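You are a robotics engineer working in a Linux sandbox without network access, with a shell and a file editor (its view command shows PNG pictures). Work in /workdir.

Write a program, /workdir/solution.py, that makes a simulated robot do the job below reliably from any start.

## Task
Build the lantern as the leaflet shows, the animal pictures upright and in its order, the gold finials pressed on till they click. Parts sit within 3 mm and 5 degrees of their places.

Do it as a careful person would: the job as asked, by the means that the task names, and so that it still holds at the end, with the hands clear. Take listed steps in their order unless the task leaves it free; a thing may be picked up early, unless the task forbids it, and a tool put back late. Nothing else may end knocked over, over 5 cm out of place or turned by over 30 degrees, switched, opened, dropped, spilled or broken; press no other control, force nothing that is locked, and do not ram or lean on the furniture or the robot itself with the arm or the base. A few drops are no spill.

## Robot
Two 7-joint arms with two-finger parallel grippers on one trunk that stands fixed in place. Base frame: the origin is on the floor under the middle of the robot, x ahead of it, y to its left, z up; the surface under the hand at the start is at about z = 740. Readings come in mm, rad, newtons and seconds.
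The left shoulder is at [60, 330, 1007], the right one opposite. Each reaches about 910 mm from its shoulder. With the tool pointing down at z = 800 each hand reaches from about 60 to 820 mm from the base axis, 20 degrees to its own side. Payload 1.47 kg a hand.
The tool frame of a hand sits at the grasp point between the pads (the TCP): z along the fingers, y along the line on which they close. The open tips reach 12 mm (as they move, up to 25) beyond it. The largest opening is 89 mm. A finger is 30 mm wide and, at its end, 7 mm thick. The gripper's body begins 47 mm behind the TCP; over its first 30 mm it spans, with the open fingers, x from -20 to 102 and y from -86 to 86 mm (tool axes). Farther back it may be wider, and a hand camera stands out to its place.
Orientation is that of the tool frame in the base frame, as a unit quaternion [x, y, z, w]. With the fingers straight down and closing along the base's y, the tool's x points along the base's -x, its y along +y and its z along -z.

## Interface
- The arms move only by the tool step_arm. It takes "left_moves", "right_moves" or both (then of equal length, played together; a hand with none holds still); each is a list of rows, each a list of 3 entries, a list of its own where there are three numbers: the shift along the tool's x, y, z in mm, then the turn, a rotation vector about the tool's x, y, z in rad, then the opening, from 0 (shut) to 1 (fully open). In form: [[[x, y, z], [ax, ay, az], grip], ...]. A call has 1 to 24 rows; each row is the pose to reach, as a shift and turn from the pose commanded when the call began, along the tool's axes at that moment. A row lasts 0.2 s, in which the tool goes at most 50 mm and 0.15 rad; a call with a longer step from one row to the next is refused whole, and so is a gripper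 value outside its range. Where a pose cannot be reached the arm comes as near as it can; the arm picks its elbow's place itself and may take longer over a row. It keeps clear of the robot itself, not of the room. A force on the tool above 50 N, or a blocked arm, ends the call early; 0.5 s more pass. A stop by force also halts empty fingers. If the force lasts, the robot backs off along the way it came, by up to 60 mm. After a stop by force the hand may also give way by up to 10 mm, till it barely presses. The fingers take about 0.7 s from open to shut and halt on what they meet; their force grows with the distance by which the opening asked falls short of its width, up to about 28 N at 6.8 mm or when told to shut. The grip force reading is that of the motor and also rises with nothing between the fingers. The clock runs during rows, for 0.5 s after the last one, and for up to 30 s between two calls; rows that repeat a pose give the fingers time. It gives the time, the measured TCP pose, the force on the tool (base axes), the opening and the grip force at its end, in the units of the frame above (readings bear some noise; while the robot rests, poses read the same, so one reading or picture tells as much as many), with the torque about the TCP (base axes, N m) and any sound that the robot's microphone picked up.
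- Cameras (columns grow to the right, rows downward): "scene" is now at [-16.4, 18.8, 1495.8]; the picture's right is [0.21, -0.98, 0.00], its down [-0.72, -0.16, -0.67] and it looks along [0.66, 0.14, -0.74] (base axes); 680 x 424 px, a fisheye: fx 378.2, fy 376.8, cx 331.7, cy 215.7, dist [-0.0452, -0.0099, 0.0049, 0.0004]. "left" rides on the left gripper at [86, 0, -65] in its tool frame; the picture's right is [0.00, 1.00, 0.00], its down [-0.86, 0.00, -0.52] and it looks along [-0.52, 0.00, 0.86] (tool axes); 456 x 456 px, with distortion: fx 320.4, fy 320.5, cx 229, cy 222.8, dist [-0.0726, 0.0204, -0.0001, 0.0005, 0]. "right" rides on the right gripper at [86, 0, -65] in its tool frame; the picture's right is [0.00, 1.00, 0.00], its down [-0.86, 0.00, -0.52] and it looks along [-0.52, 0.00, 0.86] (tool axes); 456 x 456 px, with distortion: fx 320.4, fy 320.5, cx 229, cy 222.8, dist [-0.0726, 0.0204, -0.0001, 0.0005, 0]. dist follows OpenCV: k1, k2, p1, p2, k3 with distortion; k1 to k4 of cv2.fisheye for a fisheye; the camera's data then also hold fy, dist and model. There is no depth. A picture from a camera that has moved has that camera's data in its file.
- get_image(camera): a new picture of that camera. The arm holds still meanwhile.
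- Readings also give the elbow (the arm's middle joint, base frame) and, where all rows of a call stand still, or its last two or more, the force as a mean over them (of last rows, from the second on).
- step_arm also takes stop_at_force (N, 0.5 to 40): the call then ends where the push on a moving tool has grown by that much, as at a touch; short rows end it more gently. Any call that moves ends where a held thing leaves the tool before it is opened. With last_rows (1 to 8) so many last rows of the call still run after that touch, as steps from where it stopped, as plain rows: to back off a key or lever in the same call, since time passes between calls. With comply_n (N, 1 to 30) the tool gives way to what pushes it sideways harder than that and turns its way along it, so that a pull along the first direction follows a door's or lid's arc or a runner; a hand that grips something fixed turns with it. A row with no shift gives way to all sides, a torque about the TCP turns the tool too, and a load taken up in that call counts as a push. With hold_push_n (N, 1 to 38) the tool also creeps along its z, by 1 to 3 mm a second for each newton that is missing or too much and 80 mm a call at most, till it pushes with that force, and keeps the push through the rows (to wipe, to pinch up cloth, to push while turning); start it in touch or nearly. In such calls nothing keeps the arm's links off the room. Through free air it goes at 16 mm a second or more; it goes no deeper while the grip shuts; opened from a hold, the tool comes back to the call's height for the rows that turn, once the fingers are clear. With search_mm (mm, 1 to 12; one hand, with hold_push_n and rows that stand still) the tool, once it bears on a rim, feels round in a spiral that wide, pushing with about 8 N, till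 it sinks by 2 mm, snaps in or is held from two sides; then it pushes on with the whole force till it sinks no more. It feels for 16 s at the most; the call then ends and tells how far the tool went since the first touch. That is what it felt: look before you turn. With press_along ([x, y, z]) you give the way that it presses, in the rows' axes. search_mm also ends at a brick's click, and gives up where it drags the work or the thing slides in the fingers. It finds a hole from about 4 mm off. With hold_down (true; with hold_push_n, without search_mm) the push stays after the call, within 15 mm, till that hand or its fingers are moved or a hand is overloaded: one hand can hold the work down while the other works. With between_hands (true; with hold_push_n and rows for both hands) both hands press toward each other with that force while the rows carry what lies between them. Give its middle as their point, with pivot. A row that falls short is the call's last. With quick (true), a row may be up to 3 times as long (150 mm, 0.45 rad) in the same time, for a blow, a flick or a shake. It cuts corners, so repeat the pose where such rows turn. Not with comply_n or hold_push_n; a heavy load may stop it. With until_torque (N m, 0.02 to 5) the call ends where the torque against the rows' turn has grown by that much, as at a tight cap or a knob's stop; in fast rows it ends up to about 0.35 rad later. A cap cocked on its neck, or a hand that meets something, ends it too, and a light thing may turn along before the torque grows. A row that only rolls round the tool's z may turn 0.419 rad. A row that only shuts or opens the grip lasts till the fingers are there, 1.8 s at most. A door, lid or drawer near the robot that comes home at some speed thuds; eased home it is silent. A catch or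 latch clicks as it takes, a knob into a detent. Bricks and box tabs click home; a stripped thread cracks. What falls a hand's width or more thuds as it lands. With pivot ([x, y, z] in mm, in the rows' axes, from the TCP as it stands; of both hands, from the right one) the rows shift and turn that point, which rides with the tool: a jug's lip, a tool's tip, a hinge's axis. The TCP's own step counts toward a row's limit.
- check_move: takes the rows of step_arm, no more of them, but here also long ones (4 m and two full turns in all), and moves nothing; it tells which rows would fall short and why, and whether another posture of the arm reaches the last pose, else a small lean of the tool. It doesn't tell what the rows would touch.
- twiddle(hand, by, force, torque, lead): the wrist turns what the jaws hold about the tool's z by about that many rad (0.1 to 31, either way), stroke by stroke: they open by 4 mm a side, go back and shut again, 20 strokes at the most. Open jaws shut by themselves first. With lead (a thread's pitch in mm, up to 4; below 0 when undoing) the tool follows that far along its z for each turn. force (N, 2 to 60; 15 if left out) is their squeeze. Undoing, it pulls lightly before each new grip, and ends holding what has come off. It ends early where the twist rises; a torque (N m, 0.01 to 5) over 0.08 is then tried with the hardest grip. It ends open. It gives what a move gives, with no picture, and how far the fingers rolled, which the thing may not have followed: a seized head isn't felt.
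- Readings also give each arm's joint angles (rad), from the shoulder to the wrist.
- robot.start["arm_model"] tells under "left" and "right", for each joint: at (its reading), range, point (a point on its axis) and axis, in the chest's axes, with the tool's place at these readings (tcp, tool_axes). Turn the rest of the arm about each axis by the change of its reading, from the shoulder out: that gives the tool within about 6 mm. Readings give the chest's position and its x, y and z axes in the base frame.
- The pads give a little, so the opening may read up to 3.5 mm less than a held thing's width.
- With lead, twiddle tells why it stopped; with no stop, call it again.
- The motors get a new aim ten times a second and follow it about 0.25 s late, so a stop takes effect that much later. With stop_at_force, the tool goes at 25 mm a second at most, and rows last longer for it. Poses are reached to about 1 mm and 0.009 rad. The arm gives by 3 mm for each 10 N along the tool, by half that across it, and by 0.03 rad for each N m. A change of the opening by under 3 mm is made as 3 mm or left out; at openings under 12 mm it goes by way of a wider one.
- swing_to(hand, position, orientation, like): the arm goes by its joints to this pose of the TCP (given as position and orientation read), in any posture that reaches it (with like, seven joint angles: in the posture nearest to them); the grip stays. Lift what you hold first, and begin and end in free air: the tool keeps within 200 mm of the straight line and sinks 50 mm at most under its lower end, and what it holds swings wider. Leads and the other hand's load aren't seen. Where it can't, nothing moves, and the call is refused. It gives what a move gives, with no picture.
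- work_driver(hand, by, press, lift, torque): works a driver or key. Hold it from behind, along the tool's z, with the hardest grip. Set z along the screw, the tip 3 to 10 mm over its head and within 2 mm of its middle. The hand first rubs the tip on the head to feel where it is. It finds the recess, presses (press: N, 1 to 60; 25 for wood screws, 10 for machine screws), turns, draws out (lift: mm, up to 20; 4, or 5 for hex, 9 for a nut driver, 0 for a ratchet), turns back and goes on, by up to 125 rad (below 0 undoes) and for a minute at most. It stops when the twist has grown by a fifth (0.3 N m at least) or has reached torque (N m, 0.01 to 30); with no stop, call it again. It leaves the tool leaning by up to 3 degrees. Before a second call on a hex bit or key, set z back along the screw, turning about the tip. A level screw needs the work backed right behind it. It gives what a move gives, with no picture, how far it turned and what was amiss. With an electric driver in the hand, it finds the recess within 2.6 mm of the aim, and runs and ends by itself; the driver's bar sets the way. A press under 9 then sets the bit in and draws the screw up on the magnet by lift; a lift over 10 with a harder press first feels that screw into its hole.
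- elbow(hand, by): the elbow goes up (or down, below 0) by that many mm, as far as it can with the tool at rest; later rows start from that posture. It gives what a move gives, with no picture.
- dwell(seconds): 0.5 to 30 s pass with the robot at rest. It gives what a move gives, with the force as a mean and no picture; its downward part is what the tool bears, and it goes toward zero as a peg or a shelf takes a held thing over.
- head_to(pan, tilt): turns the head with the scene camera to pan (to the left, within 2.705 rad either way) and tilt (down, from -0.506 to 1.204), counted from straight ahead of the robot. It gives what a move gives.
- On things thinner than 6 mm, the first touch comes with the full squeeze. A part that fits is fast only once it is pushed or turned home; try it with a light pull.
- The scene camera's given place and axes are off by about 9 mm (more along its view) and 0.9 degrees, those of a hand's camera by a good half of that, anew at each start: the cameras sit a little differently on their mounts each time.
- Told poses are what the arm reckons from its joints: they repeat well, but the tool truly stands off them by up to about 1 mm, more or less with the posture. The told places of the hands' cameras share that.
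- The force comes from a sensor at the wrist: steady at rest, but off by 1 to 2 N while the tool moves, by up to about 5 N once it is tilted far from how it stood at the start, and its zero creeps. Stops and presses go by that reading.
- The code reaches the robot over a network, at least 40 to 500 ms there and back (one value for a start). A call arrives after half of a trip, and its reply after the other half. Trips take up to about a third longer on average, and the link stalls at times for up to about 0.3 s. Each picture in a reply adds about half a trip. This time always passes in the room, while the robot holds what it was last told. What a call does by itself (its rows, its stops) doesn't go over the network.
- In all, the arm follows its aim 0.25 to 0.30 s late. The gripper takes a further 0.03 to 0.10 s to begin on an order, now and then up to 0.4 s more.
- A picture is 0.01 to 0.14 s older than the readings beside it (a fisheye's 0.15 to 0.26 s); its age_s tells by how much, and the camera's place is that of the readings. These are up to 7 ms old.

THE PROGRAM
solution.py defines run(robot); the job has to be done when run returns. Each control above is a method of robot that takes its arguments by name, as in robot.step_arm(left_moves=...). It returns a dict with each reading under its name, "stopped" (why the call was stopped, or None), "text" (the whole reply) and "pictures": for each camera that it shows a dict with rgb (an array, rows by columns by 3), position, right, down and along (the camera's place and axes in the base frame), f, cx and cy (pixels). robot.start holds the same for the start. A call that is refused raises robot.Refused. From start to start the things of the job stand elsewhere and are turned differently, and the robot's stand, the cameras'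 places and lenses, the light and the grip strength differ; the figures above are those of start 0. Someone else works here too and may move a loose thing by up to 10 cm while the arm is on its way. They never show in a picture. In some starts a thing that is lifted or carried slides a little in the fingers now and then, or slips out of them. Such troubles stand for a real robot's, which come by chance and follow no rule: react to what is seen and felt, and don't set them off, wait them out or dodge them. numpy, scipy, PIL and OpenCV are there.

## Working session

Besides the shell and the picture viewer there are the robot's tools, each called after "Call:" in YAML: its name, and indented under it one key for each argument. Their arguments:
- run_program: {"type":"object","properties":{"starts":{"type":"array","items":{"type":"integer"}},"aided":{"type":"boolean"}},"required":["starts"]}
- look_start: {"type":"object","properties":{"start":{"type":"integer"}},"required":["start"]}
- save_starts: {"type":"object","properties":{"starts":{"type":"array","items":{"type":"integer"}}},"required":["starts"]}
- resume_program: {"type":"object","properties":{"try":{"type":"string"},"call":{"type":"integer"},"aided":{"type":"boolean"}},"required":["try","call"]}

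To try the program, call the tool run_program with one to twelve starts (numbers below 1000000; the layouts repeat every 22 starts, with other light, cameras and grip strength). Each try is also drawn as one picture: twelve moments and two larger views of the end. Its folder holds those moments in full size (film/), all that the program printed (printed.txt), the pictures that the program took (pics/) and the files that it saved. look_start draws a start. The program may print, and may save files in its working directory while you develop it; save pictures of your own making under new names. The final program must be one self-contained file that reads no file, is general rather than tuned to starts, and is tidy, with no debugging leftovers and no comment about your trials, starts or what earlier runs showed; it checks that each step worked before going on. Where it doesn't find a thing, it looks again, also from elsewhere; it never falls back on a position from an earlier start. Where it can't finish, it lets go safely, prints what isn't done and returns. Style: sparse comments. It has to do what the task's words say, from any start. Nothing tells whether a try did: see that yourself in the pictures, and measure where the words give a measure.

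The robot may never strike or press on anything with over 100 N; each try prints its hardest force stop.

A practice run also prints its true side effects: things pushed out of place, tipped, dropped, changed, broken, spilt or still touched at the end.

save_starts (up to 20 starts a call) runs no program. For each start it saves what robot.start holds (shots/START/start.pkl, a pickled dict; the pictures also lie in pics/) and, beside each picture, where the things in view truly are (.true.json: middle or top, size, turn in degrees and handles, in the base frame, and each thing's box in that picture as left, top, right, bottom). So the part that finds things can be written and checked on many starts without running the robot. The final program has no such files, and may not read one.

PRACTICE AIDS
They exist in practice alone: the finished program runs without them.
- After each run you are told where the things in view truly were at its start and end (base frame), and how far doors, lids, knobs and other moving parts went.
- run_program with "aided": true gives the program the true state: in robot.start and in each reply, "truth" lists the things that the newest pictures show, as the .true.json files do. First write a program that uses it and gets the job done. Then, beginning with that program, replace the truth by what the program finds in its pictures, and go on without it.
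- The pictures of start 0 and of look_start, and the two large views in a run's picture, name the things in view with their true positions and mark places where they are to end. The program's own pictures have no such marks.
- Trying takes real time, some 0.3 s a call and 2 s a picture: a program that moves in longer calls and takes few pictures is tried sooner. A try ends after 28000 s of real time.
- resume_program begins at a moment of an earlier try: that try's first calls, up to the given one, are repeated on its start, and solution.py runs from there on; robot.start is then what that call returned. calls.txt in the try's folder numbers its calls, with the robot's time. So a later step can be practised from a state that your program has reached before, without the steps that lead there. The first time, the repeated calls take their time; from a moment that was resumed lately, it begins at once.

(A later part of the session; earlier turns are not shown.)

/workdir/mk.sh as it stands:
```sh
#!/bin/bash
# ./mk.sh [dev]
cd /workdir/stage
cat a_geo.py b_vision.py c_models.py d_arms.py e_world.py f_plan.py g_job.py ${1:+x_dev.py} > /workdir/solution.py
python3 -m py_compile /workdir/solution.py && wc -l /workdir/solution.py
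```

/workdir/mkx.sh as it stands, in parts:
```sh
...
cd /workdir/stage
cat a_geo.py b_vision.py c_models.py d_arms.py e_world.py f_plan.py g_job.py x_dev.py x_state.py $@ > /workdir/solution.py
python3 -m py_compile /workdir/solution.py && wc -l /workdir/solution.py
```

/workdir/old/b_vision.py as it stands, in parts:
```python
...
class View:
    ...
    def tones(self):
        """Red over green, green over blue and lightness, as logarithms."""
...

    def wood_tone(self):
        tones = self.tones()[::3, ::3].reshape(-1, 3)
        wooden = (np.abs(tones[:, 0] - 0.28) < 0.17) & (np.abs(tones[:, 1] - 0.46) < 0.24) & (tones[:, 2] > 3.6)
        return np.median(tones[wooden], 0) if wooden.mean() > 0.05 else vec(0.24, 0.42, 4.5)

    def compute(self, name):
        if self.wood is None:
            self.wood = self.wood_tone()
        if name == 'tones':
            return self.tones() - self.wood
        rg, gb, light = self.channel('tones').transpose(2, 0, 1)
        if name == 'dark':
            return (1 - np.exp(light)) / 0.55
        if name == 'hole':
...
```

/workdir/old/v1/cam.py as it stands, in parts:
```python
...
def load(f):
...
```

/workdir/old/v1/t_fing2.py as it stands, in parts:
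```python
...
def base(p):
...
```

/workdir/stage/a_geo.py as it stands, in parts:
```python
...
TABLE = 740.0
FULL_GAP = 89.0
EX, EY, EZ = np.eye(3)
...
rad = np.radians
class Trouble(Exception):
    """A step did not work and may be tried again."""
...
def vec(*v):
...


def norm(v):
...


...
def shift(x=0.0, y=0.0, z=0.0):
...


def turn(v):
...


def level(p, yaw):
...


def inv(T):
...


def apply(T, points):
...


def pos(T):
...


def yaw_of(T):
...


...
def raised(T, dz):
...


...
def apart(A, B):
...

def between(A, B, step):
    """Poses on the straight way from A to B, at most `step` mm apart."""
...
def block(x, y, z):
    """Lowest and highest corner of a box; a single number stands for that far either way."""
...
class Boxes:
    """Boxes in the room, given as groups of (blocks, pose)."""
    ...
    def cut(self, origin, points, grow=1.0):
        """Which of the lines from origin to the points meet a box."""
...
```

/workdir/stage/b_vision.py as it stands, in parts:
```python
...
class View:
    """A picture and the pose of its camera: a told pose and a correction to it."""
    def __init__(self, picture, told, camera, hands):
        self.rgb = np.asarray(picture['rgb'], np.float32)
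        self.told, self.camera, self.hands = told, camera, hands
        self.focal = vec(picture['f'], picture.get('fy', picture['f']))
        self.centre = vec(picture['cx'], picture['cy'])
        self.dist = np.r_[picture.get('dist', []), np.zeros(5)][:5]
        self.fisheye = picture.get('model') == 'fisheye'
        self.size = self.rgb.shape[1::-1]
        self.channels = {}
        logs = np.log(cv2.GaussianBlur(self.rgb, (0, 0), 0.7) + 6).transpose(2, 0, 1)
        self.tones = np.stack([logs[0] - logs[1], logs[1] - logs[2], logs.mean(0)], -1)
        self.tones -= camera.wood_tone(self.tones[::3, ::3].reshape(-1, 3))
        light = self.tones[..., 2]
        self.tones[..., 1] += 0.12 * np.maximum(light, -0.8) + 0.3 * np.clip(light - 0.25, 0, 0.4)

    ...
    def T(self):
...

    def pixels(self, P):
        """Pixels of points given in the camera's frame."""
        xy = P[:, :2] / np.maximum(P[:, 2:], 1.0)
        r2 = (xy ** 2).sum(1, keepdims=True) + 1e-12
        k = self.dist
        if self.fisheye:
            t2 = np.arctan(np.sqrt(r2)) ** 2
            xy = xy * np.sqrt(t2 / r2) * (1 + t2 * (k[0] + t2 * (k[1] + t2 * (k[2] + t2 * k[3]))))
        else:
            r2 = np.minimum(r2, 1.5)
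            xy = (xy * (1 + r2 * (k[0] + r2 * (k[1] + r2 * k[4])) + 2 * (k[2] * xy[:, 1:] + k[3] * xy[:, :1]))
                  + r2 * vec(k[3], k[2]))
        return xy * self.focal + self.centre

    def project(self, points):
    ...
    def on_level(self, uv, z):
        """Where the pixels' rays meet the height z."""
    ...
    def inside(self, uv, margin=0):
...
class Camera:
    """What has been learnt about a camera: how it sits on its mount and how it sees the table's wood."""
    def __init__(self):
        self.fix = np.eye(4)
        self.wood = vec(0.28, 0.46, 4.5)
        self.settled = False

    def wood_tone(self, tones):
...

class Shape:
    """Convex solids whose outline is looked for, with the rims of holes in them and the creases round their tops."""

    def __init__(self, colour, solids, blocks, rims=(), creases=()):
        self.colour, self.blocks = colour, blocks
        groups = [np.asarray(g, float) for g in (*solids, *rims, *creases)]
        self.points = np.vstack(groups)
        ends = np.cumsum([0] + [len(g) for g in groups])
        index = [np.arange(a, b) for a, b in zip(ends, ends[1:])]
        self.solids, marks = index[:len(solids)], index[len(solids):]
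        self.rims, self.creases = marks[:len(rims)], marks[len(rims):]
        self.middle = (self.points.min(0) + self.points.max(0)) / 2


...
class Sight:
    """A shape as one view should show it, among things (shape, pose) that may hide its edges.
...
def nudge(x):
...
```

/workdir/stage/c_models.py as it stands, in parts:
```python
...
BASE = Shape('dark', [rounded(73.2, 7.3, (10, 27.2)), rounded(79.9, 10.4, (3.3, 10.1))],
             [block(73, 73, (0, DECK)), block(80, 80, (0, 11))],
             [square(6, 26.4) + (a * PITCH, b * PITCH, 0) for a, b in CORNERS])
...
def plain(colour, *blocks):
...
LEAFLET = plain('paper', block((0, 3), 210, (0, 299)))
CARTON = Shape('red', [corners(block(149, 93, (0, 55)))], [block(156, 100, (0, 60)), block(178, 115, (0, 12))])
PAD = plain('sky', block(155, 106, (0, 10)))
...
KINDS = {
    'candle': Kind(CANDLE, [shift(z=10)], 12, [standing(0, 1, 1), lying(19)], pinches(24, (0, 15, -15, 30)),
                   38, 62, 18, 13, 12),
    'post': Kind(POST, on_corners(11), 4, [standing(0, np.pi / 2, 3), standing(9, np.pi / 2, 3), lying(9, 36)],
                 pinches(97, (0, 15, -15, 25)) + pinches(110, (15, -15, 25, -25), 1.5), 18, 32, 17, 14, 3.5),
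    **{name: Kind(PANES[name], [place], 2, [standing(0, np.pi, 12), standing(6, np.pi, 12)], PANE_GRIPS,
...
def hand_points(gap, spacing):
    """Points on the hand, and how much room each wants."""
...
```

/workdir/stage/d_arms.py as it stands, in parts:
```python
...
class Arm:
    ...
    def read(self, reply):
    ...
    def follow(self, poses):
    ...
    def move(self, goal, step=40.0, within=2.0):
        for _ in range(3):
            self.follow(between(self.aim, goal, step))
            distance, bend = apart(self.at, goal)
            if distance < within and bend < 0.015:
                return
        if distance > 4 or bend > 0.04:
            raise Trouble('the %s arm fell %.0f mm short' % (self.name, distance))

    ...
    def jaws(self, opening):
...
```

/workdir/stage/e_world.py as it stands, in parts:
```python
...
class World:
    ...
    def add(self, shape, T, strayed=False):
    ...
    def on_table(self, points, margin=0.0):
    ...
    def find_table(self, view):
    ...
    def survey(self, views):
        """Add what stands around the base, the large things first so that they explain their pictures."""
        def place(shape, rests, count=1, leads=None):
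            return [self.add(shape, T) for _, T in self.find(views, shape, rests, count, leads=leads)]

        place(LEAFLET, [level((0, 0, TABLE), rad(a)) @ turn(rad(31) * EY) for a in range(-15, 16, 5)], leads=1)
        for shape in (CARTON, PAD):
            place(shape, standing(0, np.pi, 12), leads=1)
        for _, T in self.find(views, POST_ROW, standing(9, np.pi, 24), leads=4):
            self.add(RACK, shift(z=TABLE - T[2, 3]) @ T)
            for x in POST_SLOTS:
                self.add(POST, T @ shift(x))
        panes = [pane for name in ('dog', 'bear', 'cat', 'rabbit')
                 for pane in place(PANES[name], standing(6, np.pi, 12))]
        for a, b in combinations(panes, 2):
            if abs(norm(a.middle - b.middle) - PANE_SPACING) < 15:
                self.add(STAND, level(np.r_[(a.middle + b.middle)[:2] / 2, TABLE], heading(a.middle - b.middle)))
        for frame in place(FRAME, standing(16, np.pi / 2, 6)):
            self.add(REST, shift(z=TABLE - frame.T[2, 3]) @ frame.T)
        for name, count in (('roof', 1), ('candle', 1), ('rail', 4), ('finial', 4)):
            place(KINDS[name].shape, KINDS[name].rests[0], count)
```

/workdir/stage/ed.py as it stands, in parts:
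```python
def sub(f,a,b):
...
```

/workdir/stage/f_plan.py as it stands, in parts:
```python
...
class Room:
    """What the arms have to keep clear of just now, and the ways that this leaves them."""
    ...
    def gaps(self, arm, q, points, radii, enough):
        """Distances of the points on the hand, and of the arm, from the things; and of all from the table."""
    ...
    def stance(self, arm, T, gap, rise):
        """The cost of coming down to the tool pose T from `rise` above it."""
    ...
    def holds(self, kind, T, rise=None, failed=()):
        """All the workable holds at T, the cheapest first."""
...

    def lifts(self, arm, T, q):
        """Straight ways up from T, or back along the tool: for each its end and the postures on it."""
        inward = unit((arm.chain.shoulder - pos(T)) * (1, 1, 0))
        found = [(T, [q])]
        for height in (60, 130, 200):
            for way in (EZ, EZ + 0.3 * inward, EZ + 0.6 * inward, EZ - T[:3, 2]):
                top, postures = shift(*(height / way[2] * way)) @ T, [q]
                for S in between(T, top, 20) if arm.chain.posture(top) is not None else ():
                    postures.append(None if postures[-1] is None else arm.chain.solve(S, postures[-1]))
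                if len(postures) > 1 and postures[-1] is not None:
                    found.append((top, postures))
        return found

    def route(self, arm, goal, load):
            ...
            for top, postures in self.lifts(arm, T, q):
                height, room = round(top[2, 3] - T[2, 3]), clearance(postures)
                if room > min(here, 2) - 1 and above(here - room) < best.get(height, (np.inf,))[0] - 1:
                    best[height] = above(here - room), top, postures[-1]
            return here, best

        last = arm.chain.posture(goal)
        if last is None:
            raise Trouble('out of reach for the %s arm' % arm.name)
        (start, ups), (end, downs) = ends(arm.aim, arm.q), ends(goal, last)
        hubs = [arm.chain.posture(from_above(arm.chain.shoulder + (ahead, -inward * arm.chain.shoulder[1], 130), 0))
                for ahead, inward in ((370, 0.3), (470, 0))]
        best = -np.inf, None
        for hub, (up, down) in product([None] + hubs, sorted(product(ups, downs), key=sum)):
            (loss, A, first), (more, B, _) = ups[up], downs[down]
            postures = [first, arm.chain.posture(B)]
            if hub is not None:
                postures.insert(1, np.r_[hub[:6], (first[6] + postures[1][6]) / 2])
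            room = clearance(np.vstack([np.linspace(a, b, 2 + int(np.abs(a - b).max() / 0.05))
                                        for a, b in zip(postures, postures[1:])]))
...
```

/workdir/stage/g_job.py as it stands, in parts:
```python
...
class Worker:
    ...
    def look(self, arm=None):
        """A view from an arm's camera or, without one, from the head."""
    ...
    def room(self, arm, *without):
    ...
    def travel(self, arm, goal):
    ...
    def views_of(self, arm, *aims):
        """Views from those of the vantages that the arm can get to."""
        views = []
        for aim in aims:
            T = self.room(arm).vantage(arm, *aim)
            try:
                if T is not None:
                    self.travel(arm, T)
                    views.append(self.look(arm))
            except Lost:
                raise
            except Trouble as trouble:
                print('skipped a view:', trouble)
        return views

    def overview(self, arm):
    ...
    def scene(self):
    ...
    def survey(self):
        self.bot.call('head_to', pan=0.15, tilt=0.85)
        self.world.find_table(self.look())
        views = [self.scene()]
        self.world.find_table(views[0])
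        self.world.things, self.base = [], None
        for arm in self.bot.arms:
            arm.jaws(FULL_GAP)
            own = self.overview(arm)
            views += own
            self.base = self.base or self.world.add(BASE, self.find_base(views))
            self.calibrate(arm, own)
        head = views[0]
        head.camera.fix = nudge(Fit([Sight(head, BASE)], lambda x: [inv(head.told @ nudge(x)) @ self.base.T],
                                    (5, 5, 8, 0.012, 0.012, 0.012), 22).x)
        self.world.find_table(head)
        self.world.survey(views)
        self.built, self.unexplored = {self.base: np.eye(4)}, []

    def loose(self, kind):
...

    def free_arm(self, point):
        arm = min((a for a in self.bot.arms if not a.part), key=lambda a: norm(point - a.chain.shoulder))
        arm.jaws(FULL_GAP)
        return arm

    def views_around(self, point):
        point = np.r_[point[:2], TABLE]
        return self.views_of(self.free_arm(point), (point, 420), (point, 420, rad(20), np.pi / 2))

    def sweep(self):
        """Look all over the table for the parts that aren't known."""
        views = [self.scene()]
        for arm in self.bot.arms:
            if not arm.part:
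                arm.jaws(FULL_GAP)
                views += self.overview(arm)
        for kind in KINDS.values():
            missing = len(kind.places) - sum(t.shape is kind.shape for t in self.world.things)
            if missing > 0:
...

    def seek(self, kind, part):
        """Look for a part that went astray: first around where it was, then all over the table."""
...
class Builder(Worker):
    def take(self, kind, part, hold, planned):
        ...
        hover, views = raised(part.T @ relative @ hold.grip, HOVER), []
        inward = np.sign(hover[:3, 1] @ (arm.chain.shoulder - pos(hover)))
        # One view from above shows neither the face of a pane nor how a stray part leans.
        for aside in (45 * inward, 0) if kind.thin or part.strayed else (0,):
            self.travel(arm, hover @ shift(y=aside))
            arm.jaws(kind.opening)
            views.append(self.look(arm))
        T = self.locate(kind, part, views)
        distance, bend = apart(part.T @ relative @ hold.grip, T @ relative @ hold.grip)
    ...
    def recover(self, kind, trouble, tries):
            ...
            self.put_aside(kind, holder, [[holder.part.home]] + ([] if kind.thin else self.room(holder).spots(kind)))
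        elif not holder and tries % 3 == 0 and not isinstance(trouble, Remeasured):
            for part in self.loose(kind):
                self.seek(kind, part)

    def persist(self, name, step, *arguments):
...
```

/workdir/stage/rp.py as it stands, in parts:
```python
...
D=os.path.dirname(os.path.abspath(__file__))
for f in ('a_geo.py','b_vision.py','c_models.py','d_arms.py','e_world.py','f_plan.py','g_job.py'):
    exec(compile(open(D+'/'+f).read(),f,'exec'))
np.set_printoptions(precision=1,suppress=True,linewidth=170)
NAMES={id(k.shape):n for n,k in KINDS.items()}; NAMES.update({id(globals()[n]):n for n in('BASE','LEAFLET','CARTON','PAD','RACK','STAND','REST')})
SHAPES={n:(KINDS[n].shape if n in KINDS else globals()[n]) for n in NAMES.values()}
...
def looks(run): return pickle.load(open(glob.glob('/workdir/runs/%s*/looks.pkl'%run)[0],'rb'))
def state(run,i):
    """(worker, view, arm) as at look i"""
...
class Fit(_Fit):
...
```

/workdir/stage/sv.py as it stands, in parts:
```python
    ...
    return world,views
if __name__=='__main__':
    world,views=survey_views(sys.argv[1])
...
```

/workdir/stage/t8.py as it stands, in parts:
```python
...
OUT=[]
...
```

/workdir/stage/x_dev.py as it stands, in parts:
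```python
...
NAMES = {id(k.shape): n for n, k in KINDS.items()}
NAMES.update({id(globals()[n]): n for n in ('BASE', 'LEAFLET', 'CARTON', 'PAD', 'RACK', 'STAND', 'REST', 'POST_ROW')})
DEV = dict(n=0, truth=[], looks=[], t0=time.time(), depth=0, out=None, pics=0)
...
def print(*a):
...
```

```bash
cd /workdir/stage && nproc && cat > t29.py <<'EOF'
from rp import *
from multiprocessing import Pool
def raw(v):
    logs=np.log(cv2.GaussianBlur(v.rgb,(0,0),0.7)+6).transpose(2,0,1)
    return np.stack([logs[0]-logs[1],logs[1]-logs[2],logs.mean(0)],-1)
def one(d):
    run=d.split('/')[-2]
    try: L=looks(run)
    except Exception as e: return None
    out={}
    for i,e in enumerate(L[:18]):
        if e['cam'] in out or 'q' not in e: continue
        w,v,a=state(run,i); t=raw(v)
        grid=np.mgrid[250:851:10,-350:651:10,740:741].reshape(3,-1).T.astype(float)
        uv=v.project(grid); ok=v.inside(uv,3)&(apply(inv(v.T),grid)[:,2]>0.5*np.linalg.norm(grid-pos(v.T),axis=1))
        ok&=~Boxes(v.hands).cut(pos(v.T),grid,5.0)
        u,vv=np.rint(uv[ok]).astype(int).T; s=t[vv,u]
        med=np.median(s,0)
        near=(np.abs(s-med)<(0.07,0.12,1.0)).all(1)
        out[e['cam']]=(med,near.mean(),len(s),np.array(e['camera']['wood'],float),e['camera']['settled'])
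    return run,out
if __name__=='__main__':
    ds=sorted(glob.glob('/workdir/runs/0[2-5]*/looks.pkl'))
    res=[r for r in Pool(4).map(one,ds) if r and len(r[1])==3]
    pickle.dump(res,open('/tmp/wood.pkl','wb'))
    np.set_printoptions(precision=2)
    for cam in ('scene','left','right'):
        M=np.array([o[cam][0] for _,o in res]); W=np.array([o[cam][3] for _,o in res]); f=np.array([o[cam][1] for _,o in res])
        print(cam,len(M),'min',M.min(0),'mean',M.mean(0),'sd',M.std(0),'max',M.max(0),'share min %.2f'%f.min(),'n min',min(o[cam][2] for _,o in res))
        for (r,o),m,w in zip(res,M,W):
            if np.abs(m-w)[:2].max()>0.035: print('   ',r,m,w,o[cam][4],'%.2f'%o[cam][1])
EOF
python3 t29.py
```

```text
2
scene 67 min [0.14 0.23 4.1 ] mean [0.21 0.36 4.23] sd [0.02 0.03 0.07] max [0.25 0.4  4.43] share min 0.60 n min 4893
left 67 min [0.16 0.34 4.53] mean [0.21 0.37 4.76] sd [0.02 0.02 0.11] max [0.27 0.44 5.15] share min 0.75 n min 1139
right 67 min [0.05 0.28 4.36] mean [0.21 0.36 4.63] sd [0.03 0.03 0.09] max [0.26 0.42 4.86] share min 0.78 n min 1699
    051_start8802 [0.05 0.28 4.53] [0.28 0.46 4.5 ] False 0.79
```

```bash
cd /workdir/stage && cat > t30.py <<'EOF'
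from t29 import *
def one(d):
    run=d.split('/')[-2]; L=looks(run); out=[]
    things=next((e['things'] for e in L if len(e['things'])>1),None)
    if things is None: return []
    for i,e in enumerate(L):
        if e['cam']=='scene' or (i>18 and i%2): continue
        w,v,a=state(run,i); t=raw(v)
        groups=w.world.groups() if len(w.world.things)>1 else [(SHAPES[n].blocks,T) for n,T,_ in things]
        uv=np.stack(np.meshgrid(np.arange(4,452,8),np.arange(4,452,8)),-1).reshape(-1,2)
        Pn=v.on_level(uv,TABLE); ok=w.world.on_table(Pn,20)&~Boxes(v.hands+groups).cut(pos(v.T),Pn,5.0)
        if ok.mean()<0.05: continue
        s=t[uv[ok,1],uv[ok,0]]; med=np.median(s,0)
        used=np.median(t[...,0]-v.tones[...,0])
        out.append((run,i,e['cam'],ok.mean(),med,used,np.array(e['camera']['wood'],float)))
    return out
if __name__=='__main__':
    ds=sorted(glob.glob('/workdir/runs/051*/looks.pkl')+glob.glob('/workdir/runs/03[789]*/looks.pkl'))
    res=sum(Pool(2).map(one,ds),[])
    np.set_printoptions(precision=2)
    d=np.array([r[4][0]-r[5] for r in res]); d0=np.array([r[4]-r[6] for r in res])
    print(len(res),'used err',np.percentile(d,[0.1,1,50,99,99.9]).round(3).tolist()); print('vs learnt',np.percentile(d0,[0.1,1,50,99,99.9],axis=0))
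    for r in res:
        if abs(r[4][0]-r[5])>0.04: print(r[0],r[1],r[2],'%.2f'%r[3],r[4],'%.2f'%r[5],r[6])
EOF
python3 t30.py | head -50
```

```text
1961 used err [-0.236, -0.012, -0.0, 0.005, 0.007]
vs learnt [[-0.24 -0.18 -0.68]
 [-0.03 -0.07 -0.58]
 [ 0.   -0.01 -0.19]
 [ 0.02  0.02  0.14]
 [ 0.02  0.03  0.24]]
051_start8802 11 right 0.56 [0.05 0.28 4.55] 0.28 [0.28 0.46 4.5 ]
051_start8802 12 right 0.41 [0.05 0.28 4.49] 0.28 [0.28 0.46 4.5 ]
051_start8802 13 right 0.47 [0.04 0.28 4.51] 0.28 [0.28 0.46 4.5 ]
051_start8802 14 right 0.42 [0.05 0.29 4.56] 0.28 [0.28 0.46 4.5 ]
051_start8802 15 right 0.46 [0.05 0.28 4.62] 0.28 [0.28 0.46 4.5 ]
051_start8802 16 right 0.56 [0.04 0.28 4.55] 0.28 [0.28 0.46 4.5 ]
051_start8802 17 right 0.48 [0.04 0.27 4.55] 0.28 [0.28 0.46 4.5 ]
```

```bash
cd /workdir && for r in 8805 8810 8811; do echo == $r; grep -v "^   " runs/051_start$r/log.txt | grep -B7 -A9 "went astray" | cut -c1-170; done; echo; grep -v "^   " runs/051_start8811/log.txt | grep -A14 "no grip reaches" | cut -c1-170; grep " find finial" runs/051_start8811/log.txt | head -1
```

```text
== 8805
 LANTERN 0.96 434 [-0.1 -0.5 -0.3] -0.24 deg -> [539.4  49.8] -0.15
 FIT shows post 0.80 120 moved [ 0.2 -0.1 -0.2] deg [-0.1  0.1  0. ] 
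PLAN rabbit [610. 505.] -> [487.  50.] ['l0:0.0', 'l0:0.0'] 1s call 183 real 786
 look 36 left call 189
 look 37 left call 192
 FIT refine rabbit 0.93 238 moved [ 4.1 -0.8  0.1] deg [-2.7  0.   1.2] 
 FIT refine rabbit 0.97 372 moved [-0.3  0.  -0. ] deg [ 0.3  0.  -0.2] 
!! rabbit: it went astray
 look 38 left call 201
 look 39 left call 204
 find rabbit [('0.19', 628, 495)]
 find rabbit [('0.18', 628, 496)]
PLAN rabbit [628. 495.] -> [487.  50.] ['l0:0.0', 'l0:0.0'] 0s call 204 real 818
 look 40 left call 208
 look 41 left call 211
 FIT refine rabbit 0.62 163 moved [-6.6  8.  -0.2] deg [ 5.4 -0.  -0.1] 
 FIT refine rabbit 0.64 265 moved [ 0.3 -0.2  0. ] deg [0.4 0.  0.1] 
== 8810
 PRESS finial right height -0.7 clicks 1
 look 72 right call 459
 LANTERN 0.71 334 [-0.2  0.9  0.9] -0.28 deg -> [540.3 199.9] -0.20
PLAN finial [ 569. -166.] -> [592. 148.] ['r2:0.0', 'r2:3.6'] 9s call 459 real 1466
 look 73 right call 465
 FIT refine finial 0.88 59 moved [-0.4 -0.1 -0. ] deg [-2.1  0.  -0. ] 
 FIT refine finial 0.85 58 moved [-0.2  0.1 -0. ] deg [-0.5  0.  -0. ] 
!! finial: it went astray
 look 74 right call 475
 look 75 right call 478
 find finial [('0.67', 598, 21)]
 find finial [('0.28', 598, 11)]
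PLAN finial [598.  21.] -> [592. 148.] ['r2:0.0', 'r2:3.6'] 27s call 478 real 1529
 look 76 right call 484
 look 77 right call 487
 FIT refine finial 0.94 63 moved [ 0.2  0.5 -0. ] deg [-0.8 -0.  -0. ] 
 FIT refine finial 0.90 61 moved [ 0.1  0.  -0. ] deg [-0.5 -0.  -0. ] 
== 8811
 look 44 left call 254
 LANTERN 0.93 561 [0.3 0.4 0.7] -0.12 deg -> [590.4 149.8] -0.01
PLAN cat [ 699. -122.] -> [642. 150.] ['r12:4.9', 'r12:0.0', 'l11:0.0', 'l11:7.4'] 3s call 254 real 929
 look 45 right call 260
 look 46 right call 263
 FIT refine cat 0.71 189 moved [ 3.9  0.2 -0.1] deg [-2.2  0.   0. ] 
 FIT refine cat 0.99 331 moved [0.1 0.  0. ] deg [-0.1 -0.   0.3] 
!! cat: it went astray
 look 47 right call 271
 look 48 right call 274
 find cat [('0.34', 711, -138)]
 find cat [('0.24', 710, -136)]
PLAN cat [ 711. -138.] -> [642. 150.] ['r12:10.1', 'r12:0.0', 'l11:0.0', 'l11:7.4'] 2s call 274 real 965
 look 49 right call 279
 look 50 right call 282
 FIT refine cat 0.75 184 moved [-5.   5.2 -0.2] deg [ 6.  -0.  -0.3] 
 FIT refine cat 0.75 268 moved [-0.3 -0.3  0. ] deg [0. 0. 0.] 

!! finial: no grip reaches it
!! finial: no grip reaches it
!! finial: no grip reaches it
 look 91 left call 654
 look 92 left call 657
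 find finial [('0.55', 698, 95)]
 find finial [('0.24', 708, 93)]
PLAN finial [698.  95.] -> [537.  97.] ['l1:13.4', 'l1:0.0', 'l5:0.0', 'l5:2.0'] 4s call 657 real 1986
 look 93 left call 663
 look 94 left call 668
 FIT refine finial 0.83 109 moved [ 0.  -0.4 -0. ] deg [-4.8 -0.  -0. ] 
 FIT refine finial 0.65 84 moved [ 0.3  0.4 -0. ] deg [-0.2  0.  -0. ] 
 FIT refine finial 0.73 95 moved [-1.4 -0.9 -2.5] deg [ 0.1  0.2 -0.2] 
 FIT refine finial 0.71 89 moved [-0.1 -0.1 -0.4] deg [ 0.5  0.  -0. ] 
 FIT refine finial 0.87 115 moved [ 0.  -0.4 -0. ] deg [168.   0.   0.] 
 FIT refine finial 0.79 103 moved [ 0.1  0.  -0. ] deg [-0.  0. -0.] 
 FIT refine finial 0.34 40 moved [-3.1 -1.   0. ] deg [0.  0.  0.6] 
 find finial [('0.49', 456, 26), ('0.45', 813, -133), ('0.42', 718, 90), ('0.40', 709, -1)]
```

```bash
cd /workdir/stage && cat > /tmp/e3.py <<'EOF'
from ed import *
# wood tone
sub('b_vision.py', """        self.tones -= camera.wood_tone(self.tones[::3, ::3].reshape(-1, 3))
""", """        self.tones -= self.wood_tone()
""")
sub('b_vision.py', """    def pixels(self, P):
""", """    def wood_tone(self):
        \"\"\"The table's tone here. A camera's first view, which is of the table, tells what to look for.\"\"\"
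        if self.camera.wood is None:
            points = np.mgrid[250:851:10, -350:651:10, TABLE:TABLE + 1].reshape(3, -1).T
            uv = self.project(points)
            u, v = np.rint(uv[self.inside(uv) & ~Boxes(self.hands).cut(pos(self.T), points, 5)]).astype(int).T
            self.camera.wood = np.median(self.tones[v, u], 0)
        tones = self.tones[::3, ::3].reshape(-1, 3)
        wooden = (np.abs(tones - self.camera.wood) < (0.07, 0.12, 1.0)).all(1)
        return np.median(tones[wooden], 0) if wooden.mean() > 0.06 else self.camera.wood

    def pixels(self, P):
""")
cut('b_vision.py', """        self.fix = np.eye(4)
        self.wood = vec""", "class Shape:", """        self.fix, self.wood = np.eye(4), None


""")
# the leaflet's foot
sub('c_models.py', """CARTON = Shape(""", """PROP = plain(None, block((30, 190), 212, (0, 40)))
CARTON = Shape(""")
sub('e_world.py', """        place(LEAFLET, [level((0, 0, TABLE), rad(a)) @ turn(rad(31) * EY) for a in range(-15, 16, 5)], leads=1)
""", """        leaning = [level((0, 0, TABLE), rad(a)) @ turn(rad(31) * EY) for a in range(-15, 16, 5)]
        for leaflet in place(LEAFLET, leaning, leads=1):
            self.add(PROP, level(pos(leaflet.T), yaw_of(leaflet.T)))
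""")
sub('x_dev.py', "('BASE', 'LEAFLET',", "('BASE', 'PROP', 'LEAFLET',")
sub('rp.py', "('BASE','LEAFLET',", "('BASE','PROP','LEAFLET',")
# contact guard
sub('d_arms.py', """        for _ in range(3):
            self.follow(between(self.aim, goal, step))
            distance, bend = apart(self.at, goal)
""", """        start, force = self.at, norm(self.force)
        for _ in range(3):
            self.follow(between(self.aim, goal, step))
            if norm(self.force) > force + 10:
                self.follow(between(self.aim, start, step))
                raise Trouble('the %s hand met something' % self.name)
            distance, bend = apart(self.at, goal)
""")
sub('f_plan.py', """            raise Trouble('out of reach for the %s arm' % arm.name)
""", """            raise Trouble('out of reach for the %s arm' % arm.name)
        if self.gaps(arm, last, *hand_points(round(arm.opening), 6), 10)[0].min() < -2:
            raise Trouble('no room for the %s arm' % arm.name)
""")
sub('f_plan.py', """    def lifts(self, arm, T, q):
""", """    def aside(self, arm, hover, gap):
        \"\"\"A list with a free pose beside the hover from which to look, or an empty one.\"\"\"
        inward = np.sign(hover[:3, 1] @ (arm.chain.shoulder - pos(hover)))
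        options = [(raised(hover @ shift(y=45 * inward * side), up), up / 15 - side / 2)
                   for up, side in product((0, 40, 80), (1, -1))]
        cost, T = min(((cost + 2 * self.stance(arm, T, gap, 0), T) for T, cost in options), key=lambda o: o[0])
        return [T] if cost < 12 else []

    def lifts(self, arm, T, q):
""")
# jaws open wide only where there is room
sub('g_job.py', """                    self.travel(arm, T)
                    views.append(self.look(arm))
""", """                    self.travel(arm, T)
                    arm.jaws(FULL_GAP)
                    views.append(self.look(arm))
""")
sub('g_job.py', """            arm.jaws(FULL_GAP)
            own = self.overview(arm)
""", """            own = self.overview(arm)
""")
cut('g_job.py', """    def free_arm(self, point):""", """        for kind in KINDS.values():
            missing""", """    def views_around(self, point):
        point = np.r_[point[:2], TABLE]
        arm = min((a for a in self.bot.arms if not a.part), key=lambda a: norm(point - a.chain.shoulder))
        return self.views_of(arm, (point, 420), (point, 420, rad(20), np.pi / 2))

    def sweep(self):
        \"\"\"Look all over the table for the parts that aren't known.\"\"\"
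        views = [self.scene()] + [view for arm in self.bot.arms if not arm.part for view in self.overview(arm)]
""")
sub('g_job.py', """        inward = np.sign(hover[:3, 1] @ (arm.chain.shoulder - pos(hover)))
        # One view from above shows neither the face of a pane nor how a stray part leans.
        for aside in (45 * inward, 0) if kind.thin or part.strayed else (0,):
            self.travel(arm, hover @ shift(y=aside))
""", """        # One view from above shows neither the face of a pane nor how a stray part leans.
        aside = self.room(arm).aside(arm, hover, kind.opening) if kind.thin or part.strayed else []
        arm.jaws(min(arm.opening, kind.opening))
        for stop in aside + [hover]:
            self.travel(arm, stop)
""")
sub('g_job.py', """        elif not holder and tries % 3 == 0 and not isinstance(trouble, Remeasured):
            for part in self.loose(kind):
                self.seek(kind, part)
""", """        elif not holder and tries == 9:
            self.world.things = [t for t in self.world.things if t not in self.loose(kind)]
            self.sweep()
        elif not holder and tries % 3 == 0 and not isinstance(trouble, Remeasured):
            for part in self.loose(kind):
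                self.seek(kind, part)
""")
EOF
PYTHONPATH=. python3 /tmp/e3.py; cat t8.py; grep -n "free_arm" *.py
```

```text
exec(open('/workdir/stage/rp.py').read())
import time,builtins
WORLDS=pickle.load(open(glob.glob('/workdir/**/worlds.pkl',recursive=True)[0],'rb'))
OUT=[]
def print(*a): OUT.append('!!'+' '.join(map(str,a)))
def setq(a,q):
    a.q=q; 
    if a.part: a.part.T=a.at@inv(a.grip)
def send(a,poses,**o):
    q=a.q
    for T in poses:
        q=a.chain.solve(T,q)
        if q is None or abs(q[6])>3.12: raise Trouble('FAKE unreachable %s'%pos(T))
    a.at=a.aim=poses[-1]; setq(a,q); a.gap=a.opening or a.bot.w
def swing(a,T,q): a.at=a.aim=T; setq(a,q)
Arm.send=send; Arm.swing=swing
Worker.look=lambda s,arm=None:None
Worker.locate=lambda s,k,p,v:p.T
Worker.measure_lantern=lambda s,v:s.base.T
Worker.shows=lambda s,p,v:True
Worker.seek=lambda s,k,p:None
def lower(s,arm,goal,h,f): arm.move(goal@arm.grip); return 0
Builder.lower=lower
_feel=Arm.feel
def feel(a,goal,force,step):
    if force==3: a.move(raised(goal,9)); a.bot.clicks+=1; return True
    return _feel(a,goal,force,step)
Arm.feel=feel
_plan=plan
def plan(world,arms,kind,parts,places):
    arms[0].bot.w=kind.width
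    part,h=_plan(world,arms,kind,parts,places)
    d=['%s%d:%.0f'%(x.arm.name[0],([g[1] is x.grip for g in kind.grips]+[True]).index(True),x.cost+y.cost) for x,y in zip(h[::2],h[1::2])]
    if len(d)>1 or h[0].cost+h[1].cost>4.5: OUT.append(NAMES[id(kind.shape)][:3]+' '+'>'.join(d))
    return part,h
def one(i):
    t0=time.time(); OUT.clear(); s=Builder(FakeRobot()); lo,hi,th=WORLDS[i]; s.world.low,s.world.high=lo,hi
    for n,T in th: s.world.add(SHAPES[n],T)
    s.base=s.world.things[0]; s.built={s.base:np.eye(4)}; s.unexplored=[]; s.survey=lambda:None
    try: s.build()
    except Trouble as t: print('FAIL',t)
    s.leave()
    o=[x for k,x in enumerate(OUT) if (k==0 or x!=OUT[k-1]) and 'is built' not in x]
    return '%d (%d,%d) %.0fs '%(i,*pos(s.base.T)[:2],time.time()-t0)+'|'.join(o)[:420]
if __name__=='__main__':
    from multiprocessing import Pool
    cv2.setNumThreads(1)
    for o in Pool(2).imap(one,[int(a) for a in sys.argv[1:]] or range(22)): builtins.print(o,flush=True)
```

```bash
cd /workdir/stage && cat > t31.py <<'EOF'
from rp import *
from multiprocessing import Pool
def one(d):
    cv2.setNumThreads(1)
    run=d.split('/')[-2]; L=looks(run); n=next((i for i,e in enumerate(L) if len(e['things'])>1),None)
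    if n is None: return None
    w,v,a=state(run,n); B=w.base.T; out=[]
    for name,kind in KINDS.items():
        parts=w.loose(kind)
        if name in ('rail','finial','roof','frame'):
            for p in parts:
                h=Room(w.world,w.bot.arms,w.world.groups(p)).holds(kind,p.T)
                c=h[0].cost if h else np.inf
                if c>4: out.append('%s(%d,%d):%.0f/%d'%(name[:3],*pos(p.T)[:2],min(c,99),len(h)))
        for p,place in zip(parts,kind.places):
            p.T=B@place; w.built[p]=place
    return int(run.split('start')[1])%22,run,out
if __name__=='__main__':
    ds=sorted(glob.glob('/workdir/runs/051*/looks.pkl')+glob.glob('/workdir/runs/03[23789]*/looks.pkl'))
    for r in sorted(r for r in Pool(2).map(one,ds) if r):
        if r[2]: print(*r)
EOF
time python3 t31.py
```

```text
0 051_start8800 ['fin(611,83):7/13']
7 033_start2207 ['fin(746,-262):9/2']
7 039_start6607 ['fin(747,-262):9/2']
7 051_start8807 ['fin(731,-277):8/5']
8 033_start2208 ['fin(654,81):6/5']
8 039_start6608 ['fin(675,72):4/4']
8 051_start8808 ['fin(654,79):5/5']
9 037_start4409 ['fin(649,-298):5/12']
11 037_start4411 ['fin(698,96):13/2']
11 038_start6611 ['fin(698,96):13/2']
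11 051_start8811 ['fin(718,89):99/0']
14 037_start4414 ['rai(809,62):5/5']
15 037_start4415 ['rai(787,-174):6/6']
16 037_start4416 ['rai(851,-190):6/6']
real	1m58.721s
user	3m25.562s
sys	0m1.422s
```

```bash
cd /workdir/stage && cat > t32.py <<'EOF'
from rp import *
from multiprocessing import Pool
def one(d):
    cv2.setNumThreads(1)
    run=d.split('/')[-2]; L=looks(run); n=next((i for i,e in enumerate(L) if len(e['things'])>1),None)
    if n!=18: return run,'n=%s'%n
    cams={c:Camera() for c in ('scene','left','right')}; views=[]
    for i in (0,1,2,3,4,5,11,12):
        e=L[i]; pic=dict(e['pic']); pic['rgb']=cv2.imdecode(pic['rgb'],1)
        views.append(View(pic,e['told'],cams[e['cam']],e['hands']))
    for c in ('left','right'):
        cams[c].fix=[e for e in L if e['cam']==c][-1]['camera']['fix']
    if '8802' in run: cams['right'].fix=nudge(np.r_[-2,-0.9,-1.7,rad(vec(0.35,-0.18,0.11))])
    views=views[1:]; e=L[n]; base=e['things'][0][1]
    world=World(); world.add(BASE,base); head=views[0]
    head.camera.fix = nudge(Fit([Sight(head, BASE)], lambda x: [inv(head.told @ nudge(x)) @ base],(5, 5, 8, 0.012, 0.012, 0.012), 22).x)
    world.find_table(head)
    low=[]; _find=World.find
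    def find(s,views,shape,*a,**k):
        r=_find(s,views,shape,*a,**k); low.extend((sc,NAMES.get(id(shape),'row')) for sc,T in r); return r
    World.find=find; world.survey(views); World.find=_find
    out=[]; new=[(NAMES[id(t.shape)],t.middle) for t in world.things]; old=[(nme,apply(T,SHAPES[nme].middle)) for nme,T,_ in e['things']]
    for A,B,s in ((old,new,'-'),(new,old,'+')):
        for nme,m in A:
            dist=min([norm(m-m2) for n2,m2 in B if n2==nme] or [999])
            if dist>6 and nme!='PROP': out.append('%s%s(%d,%d):%.0f'%(s,nme,*m[:2],dist))
    return run,' '.join(out),['%.2f %s'%l for l in sorted(low)[:2]]
if __name__=='__main__':
    ds=sorted(sum([glob.glob('/workdir/runs/%s*/looks.pkl'%a) for a in sys.argv[1:]],[]))
    for r in Pool(2).imap(one,ds): print(*r,flush=True)
EOF
time python3 t32.py 051 039
```

```text
039_start6601  ['0.16 rabbit', '0.17 LEAFLET']
039_start6602  ['0.15 LEAFLET', '0.17 cat']
039_start6603  ['0.13 bear', '0.14 cat']
039_start6604  ['0.18 cat', '0.18 LEAFLET']
039_start6605  ['0.13 LEAFLET', '0.13 cat']
039_start6606  ['0.14 cat', '0.17 LEAFLET']
039_start6607  ['0.15 rabbit', '0.15 cat']
039_start6608  ['0.13 LEAFLET', '0.14 cat']
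039_start6609  ['0.12 cat', '0.16 LEAFLET']
039_start6617 -CARTON(868,-505):24 +CARTON(892,-506):24 ['0.18 LEAFLET', '0.22 rabbit']
039_start6620  ['0.13 cat', '0.15 bear']
039_start6621  ['0.15 rabbit', '0.16 LEAFLET']
051_start8800  ['0.15 LEAFLET', '0.17 cat']
051_start8801  ['0.17 LEAFLET', '0.19 cat']
051_start8802 +bear(649,-162):999 +STAND(637,-104):759 +candle(532,-168):999 ['0.15 LEAFLET', '0.17 dog']
051_start8803  ['0.13 LEAFLET', '0.14 cat']
051_start8804  ['0.17 LEAFLET', '0.21 rabbit']
051_start8805  ['0.12 cat', '0.13 LEAFLET']
051_start8806  ['0.13 cat', '0.17 LEAFLET']
051_start8807  ['0.14 cat', '0.17 rabbit']
051_start8808  ['0.14 LEAFLET', '0.15 cat']
051_start8809  ['0.12 cat', '0.12 LEAFLET']
Still running in the background as job /tmp/bash_jobs.1000/3c92a41a85d9 (pid 14358).
```

```bash
sleep 45; cat /tmp/bash_jobs.1000/3c92a41a85d9/stdout | tail -2; cd /workdir; python3 - <<'EOF'
import json,glob
for f in glob.glob('shots/17/**/*scene*.true.json',recursive=True):
    t=json.load(open(f)); t=t['things'] if isinstance(t,dict) else t
    print([(x['name'],x.get('centre'),x.get('turn_deg',x.get('turn'))) for x in t if 'box' in x['name'] or 'kit' in x['name'] or 'carton' in x['name']])
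EOF
cd stage; cat > t33.py <<'EOF'
exec(open('/workdir/stage/t8.py').read().split("if __name__")[0])
_aside=Room.aside
def aside(s,arm,hover,gap):
    r=_aside(s,arm,hover,gap)
    inward = np.sign(hover[:3, 1] @ (arm.chain.shoulder - pos(hover)))
    if not r: OUT.append('noaside')
    else:
        d=(inv(hover)@r[0])[:3,3]; up=r[0][2,3]-(hover@shift(y=d[1]))[2,3]
        if d[1]*inward<0 or up>1: OUT.append('aside%+d,%d(%.1f)'%(np.sign(d[1]*inward),up,s.stance(arm,hover@shift(y=45*inward),gap,0)))
    return r
Room.aside=aside
if __name__=='__main__':
    from multiprocessing import Pool
    cv2.setNumThreads(1)
    for o in Pool(2).imap(one,[int(a) for a in sys.argv[1:]] or range(22)): builtins.print(o,flush=True)
EOF
(time python3 t33.py > /tmp/t33.out 2>&1) 2>/tmp/t33.time &
sleep 500; cat /tmp/t33.out
```

```text
051_start8810  ['0.16 LEAFLET', '0.17 rabbit']
051_start8811  ['0.14 LEAFLET', '0.17 rabbit']
[]
0 (539,198) 81s fin l1:0>l5:2|fin l4:1>r2:4|fin l9:7>l5:2
1 (540,100) 89s fin l5:6|fin l0:0>l5:2
2 (540,200) 80s bea l5:6|fin l0:1>l5:2|fin r4:1>r2:4|fin l1:4>l5:2
3 (540,99) 101s fin r5:6|fin r0:0>l5:2|fin l3:1>r2:4|fin l8:2>l5:2
4 (539,200) 105s bea r9:2>l2:1|fin l0:0>l5:2|fin l0:0>r2:4|fin l0:0>l5:2
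5 (540,49) 97s fin r5:6|fin r0:0>l5:2|fin l0:0>r5:2
6 (540,150) 109s cat r5:6|bea r5:6|fin l1:0>l5:2|fin l0:0>r2:4|fin l6:1>l5:2
7 (539,149) 94s bea r5:6|fin l1:0>l5:2|fin l1:0>r2:4|fin l4:1>l5:2|fin r4:10>l5:2
8 (540,149) 96s fin l4:1>l5:2|fin r1:4>l5:2|fin l0:6>l5:2
9 (590,149) 89s cat l9:2>r9:0>l2:1|bea r9:6>l2:1|fin r5:5|fin r0:0>l2:4|fin l9:1>l5:2
```

```bash
cd /workdir && ./mk.sh dev
```

```text
2000 /workdir/solution.py
```

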